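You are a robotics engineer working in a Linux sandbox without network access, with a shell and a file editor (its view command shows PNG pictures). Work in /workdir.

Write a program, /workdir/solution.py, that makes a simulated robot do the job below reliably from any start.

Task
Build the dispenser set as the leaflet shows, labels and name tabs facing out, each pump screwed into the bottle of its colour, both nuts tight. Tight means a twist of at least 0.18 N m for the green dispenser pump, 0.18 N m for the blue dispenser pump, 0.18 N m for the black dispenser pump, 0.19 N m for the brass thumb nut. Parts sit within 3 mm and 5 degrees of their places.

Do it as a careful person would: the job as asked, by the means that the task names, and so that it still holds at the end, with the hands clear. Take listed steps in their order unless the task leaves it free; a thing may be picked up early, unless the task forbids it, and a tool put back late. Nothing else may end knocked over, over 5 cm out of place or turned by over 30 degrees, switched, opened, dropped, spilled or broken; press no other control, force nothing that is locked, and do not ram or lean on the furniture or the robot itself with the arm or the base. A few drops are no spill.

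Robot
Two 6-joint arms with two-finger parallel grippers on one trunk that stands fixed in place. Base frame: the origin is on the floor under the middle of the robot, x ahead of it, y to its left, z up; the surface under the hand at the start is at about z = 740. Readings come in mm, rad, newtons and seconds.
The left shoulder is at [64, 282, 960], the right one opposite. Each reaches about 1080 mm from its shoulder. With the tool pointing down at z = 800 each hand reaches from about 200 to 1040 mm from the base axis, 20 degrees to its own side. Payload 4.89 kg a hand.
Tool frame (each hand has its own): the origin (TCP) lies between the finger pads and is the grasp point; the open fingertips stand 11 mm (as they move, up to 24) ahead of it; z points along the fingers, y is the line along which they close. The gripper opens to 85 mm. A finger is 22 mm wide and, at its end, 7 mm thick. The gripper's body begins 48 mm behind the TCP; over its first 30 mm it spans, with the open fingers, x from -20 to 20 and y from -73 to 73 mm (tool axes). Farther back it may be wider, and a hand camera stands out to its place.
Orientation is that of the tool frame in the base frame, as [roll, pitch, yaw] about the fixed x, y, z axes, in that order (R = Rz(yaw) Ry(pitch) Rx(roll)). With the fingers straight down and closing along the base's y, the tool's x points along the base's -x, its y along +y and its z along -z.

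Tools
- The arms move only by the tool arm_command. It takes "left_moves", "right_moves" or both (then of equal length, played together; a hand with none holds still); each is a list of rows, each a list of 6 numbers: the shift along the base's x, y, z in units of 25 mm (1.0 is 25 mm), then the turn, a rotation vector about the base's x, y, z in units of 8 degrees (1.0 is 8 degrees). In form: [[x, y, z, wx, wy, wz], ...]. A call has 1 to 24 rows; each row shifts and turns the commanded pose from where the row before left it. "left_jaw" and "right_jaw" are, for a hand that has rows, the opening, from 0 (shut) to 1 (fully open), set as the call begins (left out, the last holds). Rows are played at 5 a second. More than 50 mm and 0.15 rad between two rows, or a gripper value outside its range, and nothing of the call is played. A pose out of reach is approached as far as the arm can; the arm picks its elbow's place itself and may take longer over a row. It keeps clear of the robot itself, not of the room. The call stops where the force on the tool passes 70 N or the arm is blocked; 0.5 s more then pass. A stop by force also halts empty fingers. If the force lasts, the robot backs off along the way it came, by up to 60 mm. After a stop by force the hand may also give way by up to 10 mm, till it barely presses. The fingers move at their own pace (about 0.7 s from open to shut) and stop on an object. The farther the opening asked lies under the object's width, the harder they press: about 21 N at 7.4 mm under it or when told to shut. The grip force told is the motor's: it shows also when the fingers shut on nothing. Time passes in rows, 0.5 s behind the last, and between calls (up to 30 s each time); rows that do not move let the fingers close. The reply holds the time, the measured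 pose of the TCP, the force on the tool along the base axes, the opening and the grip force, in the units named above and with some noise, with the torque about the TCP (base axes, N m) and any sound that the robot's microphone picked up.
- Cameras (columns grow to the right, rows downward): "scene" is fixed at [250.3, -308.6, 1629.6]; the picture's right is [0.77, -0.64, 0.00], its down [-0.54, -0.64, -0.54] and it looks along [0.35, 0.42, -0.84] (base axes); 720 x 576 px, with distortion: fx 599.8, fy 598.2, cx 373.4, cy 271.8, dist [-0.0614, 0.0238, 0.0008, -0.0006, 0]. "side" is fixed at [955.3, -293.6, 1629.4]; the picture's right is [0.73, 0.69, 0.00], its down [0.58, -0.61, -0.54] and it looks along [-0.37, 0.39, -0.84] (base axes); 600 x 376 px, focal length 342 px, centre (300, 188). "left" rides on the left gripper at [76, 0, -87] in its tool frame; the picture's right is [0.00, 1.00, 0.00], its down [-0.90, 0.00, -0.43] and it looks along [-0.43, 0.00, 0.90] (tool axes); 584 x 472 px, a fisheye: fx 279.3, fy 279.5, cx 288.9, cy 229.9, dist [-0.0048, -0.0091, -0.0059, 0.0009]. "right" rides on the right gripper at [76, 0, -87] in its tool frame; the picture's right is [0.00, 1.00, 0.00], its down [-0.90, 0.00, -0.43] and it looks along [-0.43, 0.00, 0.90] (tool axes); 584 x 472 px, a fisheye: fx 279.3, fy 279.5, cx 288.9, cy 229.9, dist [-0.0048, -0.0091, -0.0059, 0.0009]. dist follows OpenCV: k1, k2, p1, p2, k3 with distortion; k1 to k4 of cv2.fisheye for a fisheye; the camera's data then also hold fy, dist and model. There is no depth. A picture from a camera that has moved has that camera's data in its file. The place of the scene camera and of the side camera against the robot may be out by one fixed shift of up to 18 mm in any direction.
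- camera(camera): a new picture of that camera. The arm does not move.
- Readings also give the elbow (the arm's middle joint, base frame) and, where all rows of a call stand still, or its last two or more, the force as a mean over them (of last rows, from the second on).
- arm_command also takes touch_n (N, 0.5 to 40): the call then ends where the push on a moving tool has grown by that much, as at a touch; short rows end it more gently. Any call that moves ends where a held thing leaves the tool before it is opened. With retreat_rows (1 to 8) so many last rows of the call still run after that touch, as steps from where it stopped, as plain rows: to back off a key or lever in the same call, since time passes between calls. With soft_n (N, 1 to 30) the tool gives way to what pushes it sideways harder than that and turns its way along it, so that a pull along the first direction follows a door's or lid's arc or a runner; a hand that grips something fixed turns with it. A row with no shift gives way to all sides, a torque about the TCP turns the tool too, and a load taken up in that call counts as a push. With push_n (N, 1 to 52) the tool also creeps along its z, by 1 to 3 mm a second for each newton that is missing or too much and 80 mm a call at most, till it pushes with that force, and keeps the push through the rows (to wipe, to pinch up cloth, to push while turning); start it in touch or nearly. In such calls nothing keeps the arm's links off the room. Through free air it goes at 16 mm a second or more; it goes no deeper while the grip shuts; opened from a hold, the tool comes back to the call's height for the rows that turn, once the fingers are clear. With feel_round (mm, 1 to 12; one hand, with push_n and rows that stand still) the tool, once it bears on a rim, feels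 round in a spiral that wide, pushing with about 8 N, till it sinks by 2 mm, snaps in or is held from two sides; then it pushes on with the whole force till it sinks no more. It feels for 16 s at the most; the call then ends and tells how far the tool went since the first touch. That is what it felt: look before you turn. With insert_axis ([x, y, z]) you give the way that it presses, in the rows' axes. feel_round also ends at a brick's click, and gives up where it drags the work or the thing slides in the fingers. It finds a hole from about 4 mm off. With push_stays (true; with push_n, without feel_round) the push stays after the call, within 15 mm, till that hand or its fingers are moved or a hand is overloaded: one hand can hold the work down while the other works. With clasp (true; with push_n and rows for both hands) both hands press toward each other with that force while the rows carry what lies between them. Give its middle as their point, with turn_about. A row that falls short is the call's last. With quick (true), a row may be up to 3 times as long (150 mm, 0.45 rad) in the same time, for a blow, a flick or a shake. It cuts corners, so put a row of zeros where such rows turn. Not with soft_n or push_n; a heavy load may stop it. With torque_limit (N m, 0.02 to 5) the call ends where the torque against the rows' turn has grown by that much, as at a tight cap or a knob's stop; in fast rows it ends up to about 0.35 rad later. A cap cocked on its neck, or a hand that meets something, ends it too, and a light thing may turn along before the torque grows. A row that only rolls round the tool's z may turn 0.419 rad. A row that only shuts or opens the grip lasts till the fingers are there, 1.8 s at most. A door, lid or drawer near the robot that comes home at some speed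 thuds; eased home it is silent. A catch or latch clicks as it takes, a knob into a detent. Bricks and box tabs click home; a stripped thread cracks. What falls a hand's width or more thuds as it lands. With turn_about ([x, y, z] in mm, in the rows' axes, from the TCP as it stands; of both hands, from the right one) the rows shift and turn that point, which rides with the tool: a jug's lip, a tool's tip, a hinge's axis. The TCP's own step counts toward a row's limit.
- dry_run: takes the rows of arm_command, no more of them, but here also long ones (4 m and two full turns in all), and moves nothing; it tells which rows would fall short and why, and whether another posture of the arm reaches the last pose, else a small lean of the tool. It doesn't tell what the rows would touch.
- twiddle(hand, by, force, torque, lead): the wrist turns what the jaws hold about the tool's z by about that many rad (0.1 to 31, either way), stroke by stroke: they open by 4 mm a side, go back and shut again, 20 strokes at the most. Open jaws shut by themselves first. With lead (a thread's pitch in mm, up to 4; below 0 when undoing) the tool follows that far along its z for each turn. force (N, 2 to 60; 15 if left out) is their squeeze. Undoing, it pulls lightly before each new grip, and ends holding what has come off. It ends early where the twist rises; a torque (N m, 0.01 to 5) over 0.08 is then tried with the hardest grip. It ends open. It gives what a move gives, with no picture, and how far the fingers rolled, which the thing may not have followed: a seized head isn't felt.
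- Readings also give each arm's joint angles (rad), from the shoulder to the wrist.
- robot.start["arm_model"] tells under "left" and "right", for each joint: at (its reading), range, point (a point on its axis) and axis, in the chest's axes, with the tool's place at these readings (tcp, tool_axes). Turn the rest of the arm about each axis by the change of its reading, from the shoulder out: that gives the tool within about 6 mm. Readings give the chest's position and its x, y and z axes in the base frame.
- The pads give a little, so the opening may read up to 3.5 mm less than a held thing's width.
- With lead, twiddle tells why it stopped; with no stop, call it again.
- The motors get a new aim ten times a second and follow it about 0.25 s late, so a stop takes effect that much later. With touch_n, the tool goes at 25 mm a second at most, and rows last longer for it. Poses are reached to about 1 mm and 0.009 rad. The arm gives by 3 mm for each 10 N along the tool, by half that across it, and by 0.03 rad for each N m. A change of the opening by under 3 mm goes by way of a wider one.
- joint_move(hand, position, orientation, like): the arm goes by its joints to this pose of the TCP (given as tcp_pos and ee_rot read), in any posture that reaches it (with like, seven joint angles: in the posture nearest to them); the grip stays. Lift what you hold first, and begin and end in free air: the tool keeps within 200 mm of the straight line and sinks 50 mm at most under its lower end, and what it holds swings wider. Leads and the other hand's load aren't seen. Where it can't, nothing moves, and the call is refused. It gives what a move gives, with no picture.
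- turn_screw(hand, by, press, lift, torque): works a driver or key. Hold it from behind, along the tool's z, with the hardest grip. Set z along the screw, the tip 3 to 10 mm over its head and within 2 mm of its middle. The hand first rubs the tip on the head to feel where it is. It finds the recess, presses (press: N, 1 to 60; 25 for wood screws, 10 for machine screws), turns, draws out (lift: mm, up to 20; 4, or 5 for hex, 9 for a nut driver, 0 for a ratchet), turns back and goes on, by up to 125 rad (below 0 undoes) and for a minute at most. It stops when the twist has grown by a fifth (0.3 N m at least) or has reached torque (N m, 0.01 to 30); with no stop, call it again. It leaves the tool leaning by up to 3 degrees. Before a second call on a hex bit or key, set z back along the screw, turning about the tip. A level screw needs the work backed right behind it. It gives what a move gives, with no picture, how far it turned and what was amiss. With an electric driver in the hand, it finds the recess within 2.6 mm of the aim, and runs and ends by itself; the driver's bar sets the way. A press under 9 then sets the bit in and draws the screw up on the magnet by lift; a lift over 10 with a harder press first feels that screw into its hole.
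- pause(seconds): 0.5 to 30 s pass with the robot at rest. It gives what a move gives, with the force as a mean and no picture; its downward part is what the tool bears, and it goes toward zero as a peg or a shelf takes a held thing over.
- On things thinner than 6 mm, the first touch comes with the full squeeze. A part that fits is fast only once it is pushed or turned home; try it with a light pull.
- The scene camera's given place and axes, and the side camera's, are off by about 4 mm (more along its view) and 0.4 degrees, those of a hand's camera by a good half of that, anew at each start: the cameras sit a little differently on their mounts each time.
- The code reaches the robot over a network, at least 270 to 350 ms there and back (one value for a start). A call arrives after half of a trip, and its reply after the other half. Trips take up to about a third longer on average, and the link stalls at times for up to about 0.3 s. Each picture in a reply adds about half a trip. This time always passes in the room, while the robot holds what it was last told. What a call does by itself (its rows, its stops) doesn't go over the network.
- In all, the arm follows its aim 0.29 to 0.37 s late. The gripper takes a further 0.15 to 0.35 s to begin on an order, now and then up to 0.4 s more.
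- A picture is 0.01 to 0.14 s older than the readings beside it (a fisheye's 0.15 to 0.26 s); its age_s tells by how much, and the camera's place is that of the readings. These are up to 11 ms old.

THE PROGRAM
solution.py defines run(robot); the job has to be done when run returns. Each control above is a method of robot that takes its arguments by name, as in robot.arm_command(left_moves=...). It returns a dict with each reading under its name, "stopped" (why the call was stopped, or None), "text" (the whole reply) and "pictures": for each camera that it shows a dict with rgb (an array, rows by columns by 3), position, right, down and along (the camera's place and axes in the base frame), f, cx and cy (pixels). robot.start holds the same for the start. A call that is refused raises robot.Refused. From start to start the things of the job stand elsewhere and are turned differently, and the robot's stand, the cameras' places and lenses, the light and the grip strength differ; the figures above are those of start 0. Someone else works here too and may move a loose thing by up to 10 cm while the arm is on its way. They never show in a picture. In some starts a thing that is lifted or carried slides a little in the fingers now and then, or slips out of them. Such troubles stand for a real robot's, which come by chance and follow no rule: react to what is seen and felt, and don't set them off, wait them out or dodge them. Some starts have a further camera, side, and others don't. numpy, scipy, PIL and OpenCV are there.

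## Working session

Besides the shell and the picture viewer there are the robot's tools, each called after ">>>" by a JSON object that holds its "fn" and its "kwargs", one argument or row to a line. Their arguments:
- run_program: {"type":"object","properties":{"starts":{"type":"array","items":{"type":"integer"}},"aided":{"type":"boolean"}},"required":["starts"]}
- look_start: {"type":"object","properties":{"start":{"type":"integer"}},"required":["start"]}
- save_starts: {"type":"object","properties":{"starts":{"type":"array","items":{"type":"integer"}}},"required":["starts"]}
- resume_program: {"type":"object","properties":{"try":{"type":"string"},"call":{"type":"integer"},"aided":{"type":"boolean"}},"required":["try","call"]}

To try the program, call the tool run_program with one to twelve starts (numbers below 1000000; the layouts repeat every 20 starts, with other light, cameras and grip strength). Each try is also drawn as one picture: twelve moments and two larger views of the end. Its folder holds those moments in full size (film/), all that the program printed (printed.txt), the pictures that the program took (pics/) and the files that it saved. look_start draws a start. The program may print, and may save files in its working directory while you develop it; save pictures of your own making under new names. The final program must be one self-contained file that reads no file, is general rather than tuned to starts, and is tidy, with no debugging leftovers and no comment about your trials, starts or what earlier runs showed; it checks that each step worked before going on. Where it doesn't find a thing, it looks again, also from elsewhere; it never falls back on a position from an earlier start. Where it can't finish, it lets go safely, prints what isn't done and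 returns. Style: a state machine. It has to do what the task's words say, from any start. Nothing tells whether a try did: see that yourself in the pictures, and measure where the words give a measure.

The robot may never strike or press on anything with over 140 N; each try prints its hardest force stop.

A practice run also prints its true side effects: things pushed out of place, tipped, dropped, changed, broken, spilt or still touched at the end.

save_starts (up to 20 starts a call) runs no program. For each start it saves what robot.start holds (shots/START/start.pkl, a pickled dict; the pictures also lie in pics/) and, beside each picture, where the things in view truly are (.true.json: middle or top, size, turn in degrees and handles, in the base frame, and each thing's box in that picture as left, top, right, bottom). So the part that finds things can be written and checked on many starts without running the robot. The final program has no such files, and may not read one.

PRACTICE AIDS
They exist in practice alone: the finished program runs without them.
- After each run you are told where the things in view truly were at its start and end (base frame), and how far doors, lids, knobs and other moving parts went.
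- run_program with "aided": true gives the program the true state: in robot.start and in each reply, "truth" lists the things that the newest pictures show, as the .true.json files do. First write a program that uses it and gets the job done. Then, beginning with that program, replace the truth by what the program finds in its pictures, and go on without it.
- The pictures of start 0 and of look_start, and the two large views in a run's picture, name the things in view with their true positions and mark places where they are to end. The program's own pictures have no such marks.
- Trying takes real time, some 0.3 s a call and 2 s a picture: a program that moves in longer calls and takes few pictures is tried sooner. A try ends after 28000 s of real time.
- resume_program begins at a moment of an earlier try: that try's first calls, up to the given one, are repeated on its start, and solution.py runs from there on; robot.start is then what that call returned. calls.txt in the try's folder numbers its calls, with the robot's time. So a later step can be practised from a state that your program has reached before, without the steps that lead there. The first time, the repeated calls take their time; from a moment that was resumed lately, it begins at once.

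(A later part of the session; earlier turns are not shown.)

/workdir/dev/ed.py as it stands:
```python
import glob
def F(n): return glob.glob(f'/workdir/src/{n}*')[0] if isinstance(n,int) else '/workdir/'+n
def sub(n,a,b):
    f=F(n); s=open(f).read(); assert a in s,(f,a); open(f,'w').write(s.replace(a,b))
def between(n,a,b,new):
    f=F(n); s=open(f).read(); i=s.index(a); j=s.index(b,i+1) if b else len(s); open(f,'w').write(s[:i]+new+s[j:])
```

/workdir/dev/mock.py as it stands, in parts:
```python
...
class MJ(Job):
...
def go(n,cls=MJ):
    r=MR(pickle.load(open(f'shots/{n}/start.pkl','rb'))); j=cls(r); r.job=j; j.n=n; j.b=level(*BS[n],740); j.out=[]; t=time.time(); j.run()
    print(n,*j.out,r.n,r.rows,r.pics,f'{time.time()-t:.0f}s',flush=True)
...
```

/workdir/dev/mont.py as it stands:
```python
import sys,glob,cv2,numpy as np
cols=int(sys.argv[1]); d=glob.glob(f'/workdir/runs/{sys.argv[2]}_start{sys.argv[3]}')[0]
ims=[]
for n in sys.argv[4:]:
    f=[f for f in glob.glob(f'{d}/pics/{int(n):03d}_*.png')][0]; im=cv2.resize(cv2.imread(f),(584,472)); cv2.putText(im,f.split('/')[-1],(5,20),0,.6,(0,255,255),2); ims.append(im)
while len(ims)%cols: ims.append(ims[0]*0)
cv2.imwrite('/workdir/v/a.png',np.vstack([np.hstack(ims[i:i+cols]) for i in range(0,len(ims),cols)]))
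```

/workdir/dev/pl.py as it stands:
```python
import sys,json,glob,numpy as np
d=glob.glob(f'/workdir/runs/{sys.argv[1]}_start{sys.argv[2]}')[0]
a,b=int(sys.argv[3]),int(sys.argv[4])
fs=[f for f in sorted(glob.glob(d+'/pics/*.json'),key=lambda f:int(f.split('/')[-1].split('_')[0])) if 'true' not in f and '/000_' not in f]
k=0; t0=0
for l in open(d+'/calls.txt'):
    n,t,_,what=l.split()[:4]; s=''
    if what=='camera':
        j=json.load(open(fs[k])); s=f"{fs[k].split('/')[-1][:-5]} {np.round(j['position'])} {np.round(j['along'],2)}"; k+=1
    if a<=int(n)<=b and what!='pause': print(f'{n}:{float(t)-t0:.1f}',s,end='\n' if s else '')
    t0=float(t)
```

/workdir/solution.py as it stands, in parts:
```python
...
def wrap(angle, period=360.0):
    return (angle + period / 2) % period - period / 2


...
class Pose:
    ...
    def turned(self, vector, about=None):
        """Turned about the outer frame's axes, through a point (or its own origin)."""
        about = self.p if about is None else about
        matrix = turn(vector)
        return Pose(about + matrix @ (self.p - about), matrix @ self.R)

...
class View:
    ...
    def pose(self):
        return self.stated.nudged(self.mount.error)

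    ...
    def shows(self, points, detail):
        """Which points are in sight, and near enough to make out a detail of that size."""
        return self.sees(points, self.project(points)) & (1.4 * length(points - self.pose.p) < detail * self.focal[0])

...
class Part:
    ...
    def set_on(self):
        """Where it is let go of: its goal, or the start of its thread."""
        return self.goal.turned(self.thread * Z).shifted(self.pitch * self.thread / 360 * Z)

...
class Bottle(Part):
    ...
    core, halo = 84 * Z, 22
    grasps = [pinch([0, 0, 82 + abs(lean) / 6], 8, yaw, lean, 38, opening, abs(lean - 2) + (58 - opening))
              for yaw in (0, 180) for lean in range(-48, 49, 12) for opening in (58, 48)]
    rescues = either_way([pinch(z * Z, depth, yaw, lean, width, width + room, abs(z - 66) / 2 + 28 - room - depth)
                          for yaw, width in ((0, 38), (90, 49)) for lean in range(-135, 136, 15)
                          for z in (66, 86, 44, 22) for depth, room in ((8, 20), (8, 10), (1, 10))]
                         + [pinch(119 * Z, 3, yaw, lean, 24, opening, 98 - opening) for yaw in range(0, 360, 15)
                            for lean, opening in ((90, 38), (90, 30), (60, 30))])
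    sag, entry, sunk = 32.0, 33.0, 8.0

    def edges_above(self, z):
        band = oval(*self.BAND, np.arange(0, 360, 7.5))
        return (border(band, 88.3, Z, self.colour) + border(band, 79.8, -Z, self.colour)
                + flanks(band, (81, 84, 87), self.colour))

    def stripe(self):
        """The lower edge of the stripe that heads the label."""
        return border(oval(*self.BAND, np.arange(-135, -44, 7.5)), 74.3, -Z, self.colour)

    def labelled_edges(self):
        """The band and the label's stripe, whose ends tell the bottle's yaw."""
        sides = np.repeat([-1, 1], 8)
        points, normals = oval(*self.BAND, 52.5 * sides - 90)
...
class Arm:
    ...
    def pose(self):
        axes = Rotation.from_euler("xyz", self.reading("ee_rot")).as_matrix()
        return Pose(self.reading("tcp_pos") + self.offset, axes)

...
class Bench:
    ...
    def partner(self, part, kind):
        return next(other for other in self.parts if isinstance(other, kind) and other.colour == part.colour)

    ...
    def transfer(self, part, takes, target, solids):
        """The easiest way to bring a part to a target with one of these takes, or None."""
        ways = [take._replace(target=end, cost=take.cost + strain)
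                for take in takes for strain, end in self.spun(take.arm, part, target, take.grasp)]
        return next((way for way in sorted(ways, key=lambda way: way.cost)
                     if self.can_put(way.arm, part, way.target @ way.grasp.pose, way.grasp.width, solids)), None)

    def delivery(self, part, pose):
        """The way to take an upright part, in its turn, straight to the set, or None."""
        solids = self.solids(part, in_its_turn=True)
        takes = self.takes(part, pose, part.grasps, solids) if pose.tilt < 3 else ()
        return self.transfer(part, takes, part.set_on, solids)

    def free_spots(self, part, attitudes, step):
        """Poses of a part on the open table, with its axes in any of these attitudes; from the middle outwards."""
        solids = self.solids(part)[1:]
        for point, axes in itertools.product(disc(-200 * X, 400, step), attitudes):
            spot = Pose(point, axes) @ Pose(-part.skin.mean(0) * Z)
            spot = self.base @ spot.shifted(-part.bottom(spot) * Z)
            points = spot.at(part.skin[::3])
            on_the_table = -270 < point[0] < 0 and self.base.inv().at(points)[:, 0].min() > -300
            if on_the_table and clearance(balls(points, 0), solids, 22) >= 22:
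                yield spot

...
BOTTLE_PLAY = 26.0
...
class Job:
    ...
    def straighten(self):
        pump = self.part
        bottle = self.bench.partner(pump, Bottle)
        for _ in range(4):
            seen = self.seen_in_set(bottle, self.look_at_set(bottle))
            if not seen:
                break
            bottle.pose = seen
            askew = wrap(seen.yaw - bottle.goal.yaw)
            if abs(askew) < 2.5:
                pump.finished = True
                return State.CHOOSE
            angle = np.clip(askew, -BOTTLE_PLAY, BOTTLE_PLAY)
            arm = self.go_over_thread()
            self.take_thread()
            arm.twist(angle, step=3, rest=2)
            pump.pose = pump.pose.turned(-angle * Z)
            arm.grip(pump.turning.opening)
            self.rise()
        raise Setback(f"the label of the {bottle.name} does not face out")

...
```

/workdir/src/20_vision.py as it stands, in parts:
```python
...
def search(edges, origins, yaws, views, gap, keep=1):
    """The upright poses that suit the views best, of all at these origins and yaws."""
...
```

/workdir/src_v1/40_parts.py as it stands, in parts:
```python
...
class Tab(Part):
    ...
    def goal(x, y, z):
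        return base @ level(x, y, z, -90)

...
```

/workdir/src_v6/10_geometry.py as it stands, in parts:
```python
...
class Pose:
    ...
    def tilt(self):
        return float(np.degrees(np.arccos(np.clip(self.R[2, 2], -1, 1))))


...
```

```bash
cd /workdir; dev/build; dev/bl 029 823 1 140 150 | head -40; python3 dev/pl.py 026 827 690 800 | cut -c1-260
```

```text
#25 set q 0.23 0.23 green pump [786,171,869] 84 t9.6 | T ([786,178,870] 85 t0,10)
#34 set q 0.45 0.45 green pump [786,170,871] 84 t9.5 | T ([786,178,870] 85 t0,10)
#34 SETBACK the green pump does not sit in its place
#37 guess q 0.45 0.45 green pump [786,170,871] 84 t9.5 | T ([786,178,870] 85 t0,10)
#46 measure q 0.09 0.10 green pump [786,170,871] 85 t10 | T ([786,178,870] 85 t0,10)
#55 TR right w 28 tool [785,154,896] 85 t137 to [793,-164,854] -90 t0.0 tool [793,-152,882] -90 t148.0
#62 held q 0.20 0.20 green pump [793,-163,987] -89 t0.2 | T ([794,-164,987] -90 t0,0)
#65 r 2 [794,-152,883] [-1.567] w 28 g27 F [-0.3,-0.4,0.8] STOP2 
#67 guess q 0.20 0.20 green pump [794,-163,854] -89 t0.2 | T ([795,-165,855] -90 t0,0)
#78 measure q 0.11 0.14 green pump [794,-164,854] -89 t0.0 | T ([795,-165,855] -90 t0,0)
#82 over q 0.88 0.88 green pump [794,-164,854] -90 t0.0 | T ([795,-165,855] -90 t0,0)
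#85 TR right w 28 tool [794,-152,882] 90 t148 to [785,171,864] 85 t0.0 tool [784,159,891] -94 t148.0
#91 held q 0.54 0.54 green pump [786,170,994] 85 t0.2 | T ([787,170,995] 86 t0,0)
#98 r 7 [784,160,899] [-1.641] w 28 g27 F [0.4,-0.4,1.7] STOP5 
#101 r 7 [785,159,899] [-1.646] w 28 g27 F [0.7,-0.3,1.8] STOP5 
#105 r 7 [784,158,899] [-1.641] w 28 g27 F [-0.1,0.1,1.9] STOP5 
#107 r 7 [786,158,900] [-1.642] w 28 g28 F [0.2,-0.1,1.2] STOP4 
#113 r 7 [785,159,893] [-1.643] w 28 g27 F [-0.2,0.6,1.2] STOP7 
#117 set q 0.63 0.63 green pump [785,172,866] 86 t0.3 | T ([786,172,866] 86 t0,0)
690:1.6 691:1.6 692:1.6 693:1.6 694:1.7 695:1.4 696:1.6 697:1.5 698:1.6 699:1.6 700:1.8 701:1.4 702:1.6 703:1.5 704:1.6 705:1.6 706:1.6 707:1.6 708:1.7 709:1.4 710:1.6 711:1.6 712:1.6 713:1.5 714:1.6 715:1.6 716:1.7 717:1.4 718:1.6 719:1.5 720:1.6 721:1.6 722:
759:3.8 760:1.6 761:1.4 762:2.3 763:2.6 765:0.4 826_right [615.  -3. 955.] [ 0.79 -0.45 -0.42]
766:2.6 768:0.3 829_right [621. -99. 932.] [ 0.91 -0.   -0.42]
769:1.4 770:2.4 772:0.3 833_right [ 615. -196.  953.] [ 0.79  0.45 -0.42]
773:5.8 775:0.4 836_right [556. -14. 928.] [ 0.   -0.58 -0.81]
776:4.2 778:0.4 839_right [471. -98. 929.] [ 0.58 -0.   -0.81]
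779:4.0 781:0.4 842_right [ 555. -184.  929.] [ 0.    0.58 -0.81]
782:5.8 783:5.2 785:0.3 847_right [ 446. -207.  860.] [ 0.69 -0.   -0.72]
786:1.8 787:1.8 788:1.6 789:2.0 790:2.0 791:5.7 792:1.6 793:2.0 794:3.0 795:5.1 796:5.8 798:0.4 860_right [615.  -2. 954.] [ 0.79 -0.46 -0.42]
799:2.6 
```

```bash
cd /workdir; python3 dev/pl.py 026 827 640 760 | fold -w 230; python3 dev/pl.py 026 827 806 870 | cut -c1-230
```

```text
641:0.4 699_right [ 705. -109. 1032.] [ 0.5  0.5 -0.7]
642:4.4 644:0.3 702_right [643.  55. 931.] [ 0.79 -0.45 -0.42]
645:2.6 647:0.3 705_right [622. -27. 930.] [ 0.91 -0.   -0.41]
648:1.4 649:2.2 651:0.4 710_right [ 616. -126.  954.] [ 0.79  0.46 -0.42]
652:4.3 654:0.3 713_right [ 442. -221.  860.] [ 0.68  0.09 -0.72]
655:2.3 656:3.0 657:5.0 658:5.8 660:0.4 719_right [532. -15. 931.] [ 0.   -0.58 -0.82]
661:4.2 663:0.4 722_right [447. -98. 928.] [ 0.58  0.   -0.81]
664:4.2 666:0.4 725_right [ 532. -183.  929.] [ 0.    0.58 -0.81]
667:5.3 668:5.0 670:0.3 729_right [413.  -5. 859.] [ 0.68  0.1  -0.73]
671:1.6 672:1.8 673:2.2 674:1.9 675:7.7 677:0.3 736_right [633.  10. 905.] [ 0.69 -0.   -0.72]
678:1.6 679:2.3 680:1.6 681:2.1 682:1.4 683:1.6 684:1.6 685:1.6 686:1.6 687:1.7 688:1.3 689:1.6 690:1.6 691:1.6 692:1.6 693:1.6 694:1.7 695:1.4 696:1.6 697:1.5 698:1.6 699:1.6 700:1.8 701:1.4 702:1.6 703:1.5 704:1.6 705:1.6 706:1.
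6 707:1.6 708:1.7 709:1.4 710:1.6 711:1.6 712:1.6 713:1.5 714:1.6 715:1.6 716:1.7 717:1.4 718:1.6 719:1.5 720:1.6 721:1.6 722:1.6 723:1.6 724:1.7 725:1.4 726:1.6 727:1.6 728:1.6 729:1.7 730:1.4 731:1.6 732:1.6 733:1.6 734:1.5 735:
1.6 736:1.6 737:1.7 738:1.3 739:1.6 740:1.6 741:1.6 742:1.6 743:1.5 744:1.3 745:1.6 746:1.6 747:1.6 748:1.6 749:1.8 750:1.4 751:1.6 752:1.6 753:1.8 754:1.6 755:2.2 756:5.0 758:0.3 819_right [451.  13. 886.] [ 0.65 -0.03 -0.76]
759:3.8 760:1.6 806:1.7 807:4.4 809:0.3 871_right [ 602.   -0. 1034.] [ 0.18 -0.51 -0.84]
810:3.8 812:0.3 874_right [ 529. -102. 1034.] [ 0.54  0.   -0.84]
813:3.8 815:0.3 877_right [ 600. -204. 1034.] [ 0.19  0.5  -0.84]
816:10.5 817:2.0 819:0.3 881_right [579. -20. 929.] [ 0.   -0.58 -0.81]
820:4.2 822:0.3 884_right [ 494. -105.  930.] [ 0.58 -0.   -0.81]
823:4.2 825:0.3 888_right [ 578. -189.  929.] [ 0.    0.58 -0.81]
826:6.4 827:5.0 829:0.4 892_right [ 474. -216.  860.] [ 0.69  0.02 -0.73]
830:1.8 831:1.8 832:2.2 833:1.9 834:7.2 836:0.3 899_right [ 633. -208.  904.] [ 0.69  0.   -0.73]
837:1.5 838:2.4 839:1.6 840:1.6 841:1.6 842:1.6 843:1.6 844:1.5 845:2.2 846:3.4 847:1.6 848:1.4 849:2.2 850:3.0 852:0.3 915_right [641.  -4. 969.] [ 0.51 -0.5  -0.7 ]
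853:3.0 855:0.3 918_right [ 624. -100.  939.] [ 0.71 -0.   -0.7 ]
856:1.4 857:2.8 859:0.3 922_right [ 641. -195.  970.] [ 0.51  0.5  -0.7 ]
860:1.6 861:4.0 863:0.3 926_right [443. 133. 905.] [ 0.43 -0.03 -0.9 ]
864:1.8 865:2.2 866:1.6 867:1.6 868:1.6 869:2.2 870:1.3 
```

```bash
cd /workdir; python3 dev/mont.py 3 026 827 729 736 819 899 829 839
```

```text
(no output)
```

View /workdir/v/a.png

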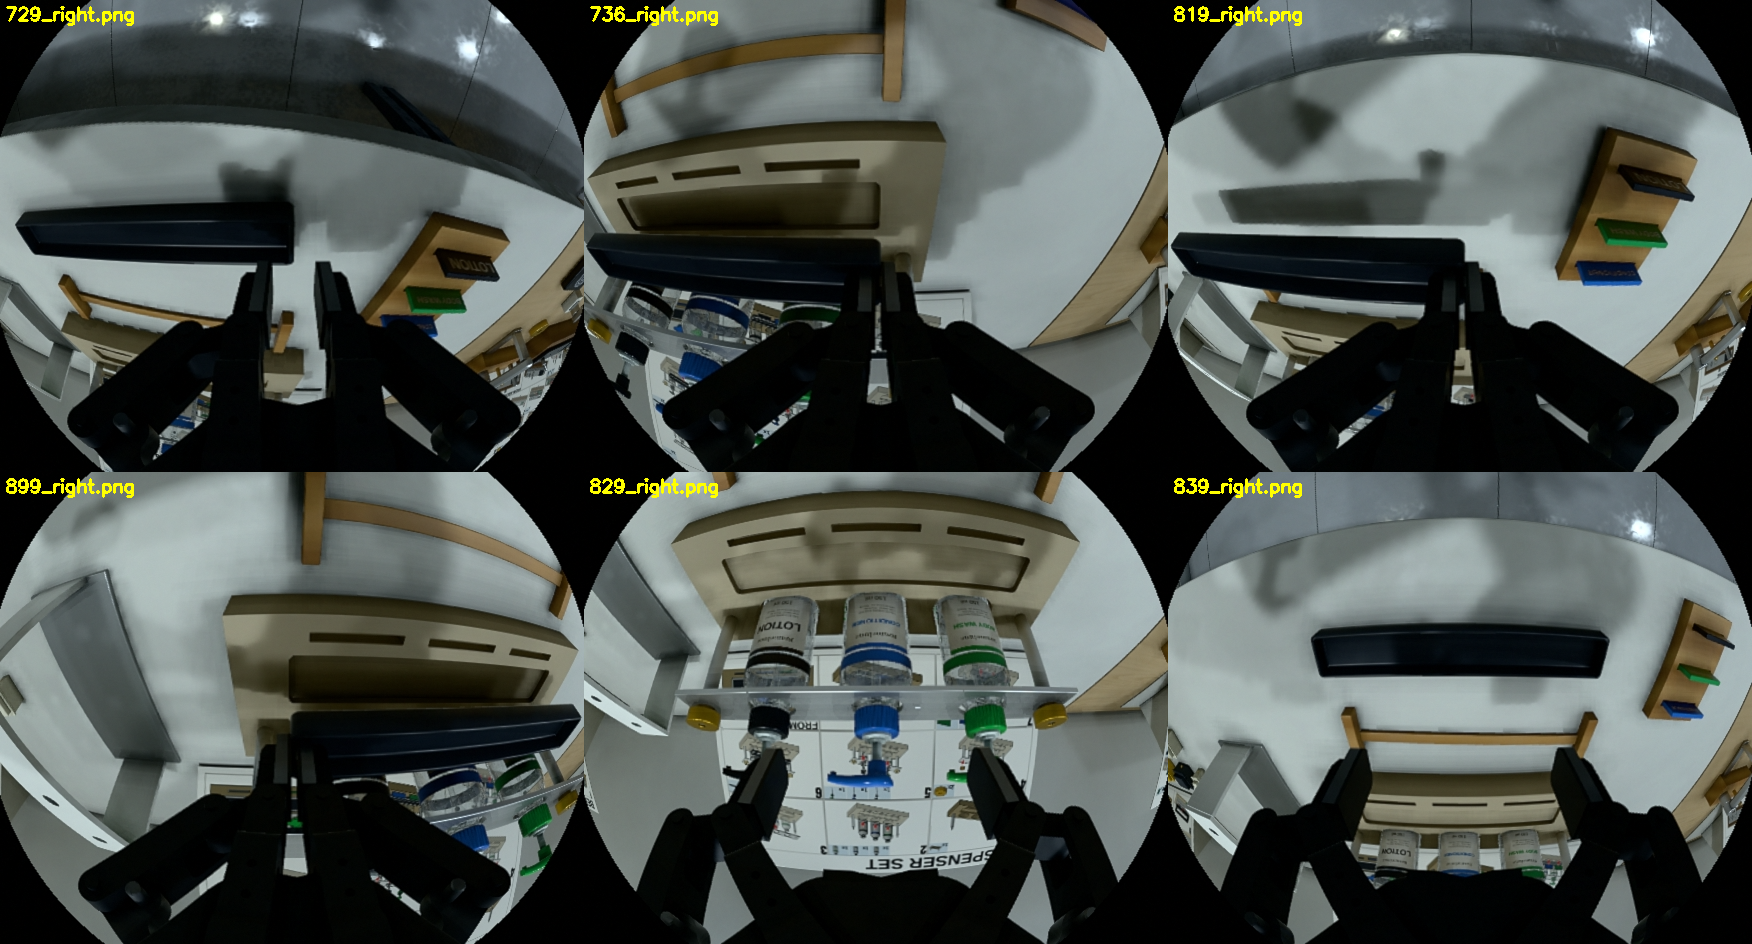

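```bash
cd /workdir; python3 - <<'E'
import glob,re,numpy as np
R=[]
for f in sorted(glob.glob('runs/*/log.txt')):
    if f[5:8]<'014': continue
    st=''
    for l in open(f):
        if 'STATE' in l: st=l
        m=re.search(r'BELIEF set.*bottle \[.*?\] yaw (\S+) tilt.*TRUE \(\[.*?\] yaw (\S+)',l)
        if m and 'CHECK locking' in st: R.append((float(m[1]),float(m[2])))
R=np.array(R); e=R[:,0]-R[:,1]; t=R[:,1]+90
print(len(R),'meas err',np.percentile(e,[0,2,16,50,84,98,100]).round(1),'true askew',np.percentile(t,[0,2,16,50,84,98,100]).round(1)); print(R[abs(t)>3])
E
grep -n "set_on\|partner" src/*.py
```

```text
75 meas err [-2.4 -2.2 -1.2  0.2  1.1  2.   2.3] true askew [-2.  -1.5 -1.   0.   1.   2.5  3. ]
[]
src/40_parts.py:81:    def set_on(self):
src/60_bench.py:71:    def partner(self, part, kind):
src/60_bench.py:234:        return self.transfer(part, takes, part.set_on, solids)
src/80_job.py:267:        if length(part.pose.at(part.middle) - part.set_on.at(part.middle)) < 15 or way_in.any():
src/80_job.py:283:        return State.PLACE if part.is_near(target, part.set_on) else State.SET_DOWN
src/80_job.py:339:            target = Pose(np.r_[self.bench.partner(part, Bottle).pose.at(84 * Z)[:2], target.p[2]], target.R)
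src/80_job.py:491:        place = part.goal if part.tight else part.set_on.shifted(-part.pitch * part.turned / 360 * Z)
src/80_job.py:593:        bottle = self.bench.partner(pump, Bottle)
src/80_job.py:622:                self.bench.partner(part, Pump).finished = False
src/80_job.py:654:        return State.PLACE if part.is_near(self.transfer.target, part.set_on) else State.SET_DOWN
```

```bash
cd /workdir/dev; export OMP_NUM_THREADS=1 OPENBLAS_NUM_THREADS=1; python3 - <<'E'
from ed import *
between(60,'    def delivery(self','    def free_spots','''    def delivery(self, part, pose):
        """The way to take an upright part, in its turn, straight to the set, or None.

        A pump is best set on as askew as its bottle stands: then its nozzle ends as the leaflet shows.
        """
        solids = self.solids(part, in_its_turn=True)
        takes = list(self.takes(part, pose, part.grasps, solids)) if pose.tilt < 3 else ()
        bottle = isinstance(part, Pump) and self.partner(part, Bottle)
        askew = bottle.askew if bottle and bottle.seated else 0
        return ((abs(askew) > 4 and self.transfer(part, takes, part.set_on.turned(askew * Z), solids))
                or self.transfer(part, takes, part.set_on, solids))

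''')
sub(40,'''    sag, entry, sunk = 32.0, 33.0, 8.0
''','''    sag, entry, sunk = 32.0, 33.0, 8.0

    @property
    def askew(self):
        """By how much its label is turned from the front."""
        return wrap(self.pose.yaw - self.goal.yaw)
''')
sub(80,'''            askew = wrap(seen.yaw - bottle.goal.yaw)
            if abs(askew) < 2.5:''','''            if abs(bottle.askew) < 2.5:''')
sub(80,'''np.clip(askew, -BOTTLE_PLAY''','''np.clip(bottle.askew, -BOTTLE_PLAY''')
E
./build; awk 'length>120' ../src/*.py; cat > m2.py <<'E'
from mock import *
class M(MJ):
    def choose(s):
        if s.bench.parts[5].finished and not s.bench.parts[6].taken:
            for b,a in zip(s.bench.parts[:3],(-20,12,22)): b.pose=b.goal.turned(a*Z)
        return super().choose()
    def straighten(s):
        b=s.bench.partner(s.part,Bottle); print(b.askew,s.transfer.target.yaw); b.pose=b.goal; return super().straighten()
go(int(sys.argv[1]),M)
E
(timeout 500 python3 m2.py 3 > /tmp/a.txt 2>&1 & timeout 500 python3 m2.py 12 > /tmp/b.txt 2>&1; wait); grep -v SLOW /tmp/a.txt /tmp/b.txt; cp ../solution.py ../sol_030.py
```

```text
/tmp/a.txt:-20.0 66.00000000000003
/tmp/a.txt:12.0 98.00000000000004
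/tmp/a.txt:22.0 86.00000000000003
/tmp/a.txt:The dispenser set is built.
/tmp/a.txt:3 bot:L2 bot:L2 bot:L2 bar:L0 nut:L0 nut:R0 pum:R12 pum:L0 pum:R32 tro:L0 tab:L15 tab:L15 tab:L15 402 3199 112 55s
/tmp/b.txt:-20.0 66.00000000000003
/tmp/b.txt:12.0 98.00000000000004
/tmp/b.txt:22.0 86.00000000000003
/tmp/b.txt:The dispenser set is built.
/tmp/b.txt:12 bot:R10 bot:L14 bot:L2 bar:R0 nut:R14 nut:R0 pum:R0 pum:R12 pum:R22 tro:R0 tab:R15 tab:L15 tab:L15 410 3387 112 58s
```

```bash
cd /workdir && dev/build && cmp solution.py sol_030.py && wc solution.py
```

```text
  2334  13924 114507 solution.py
```

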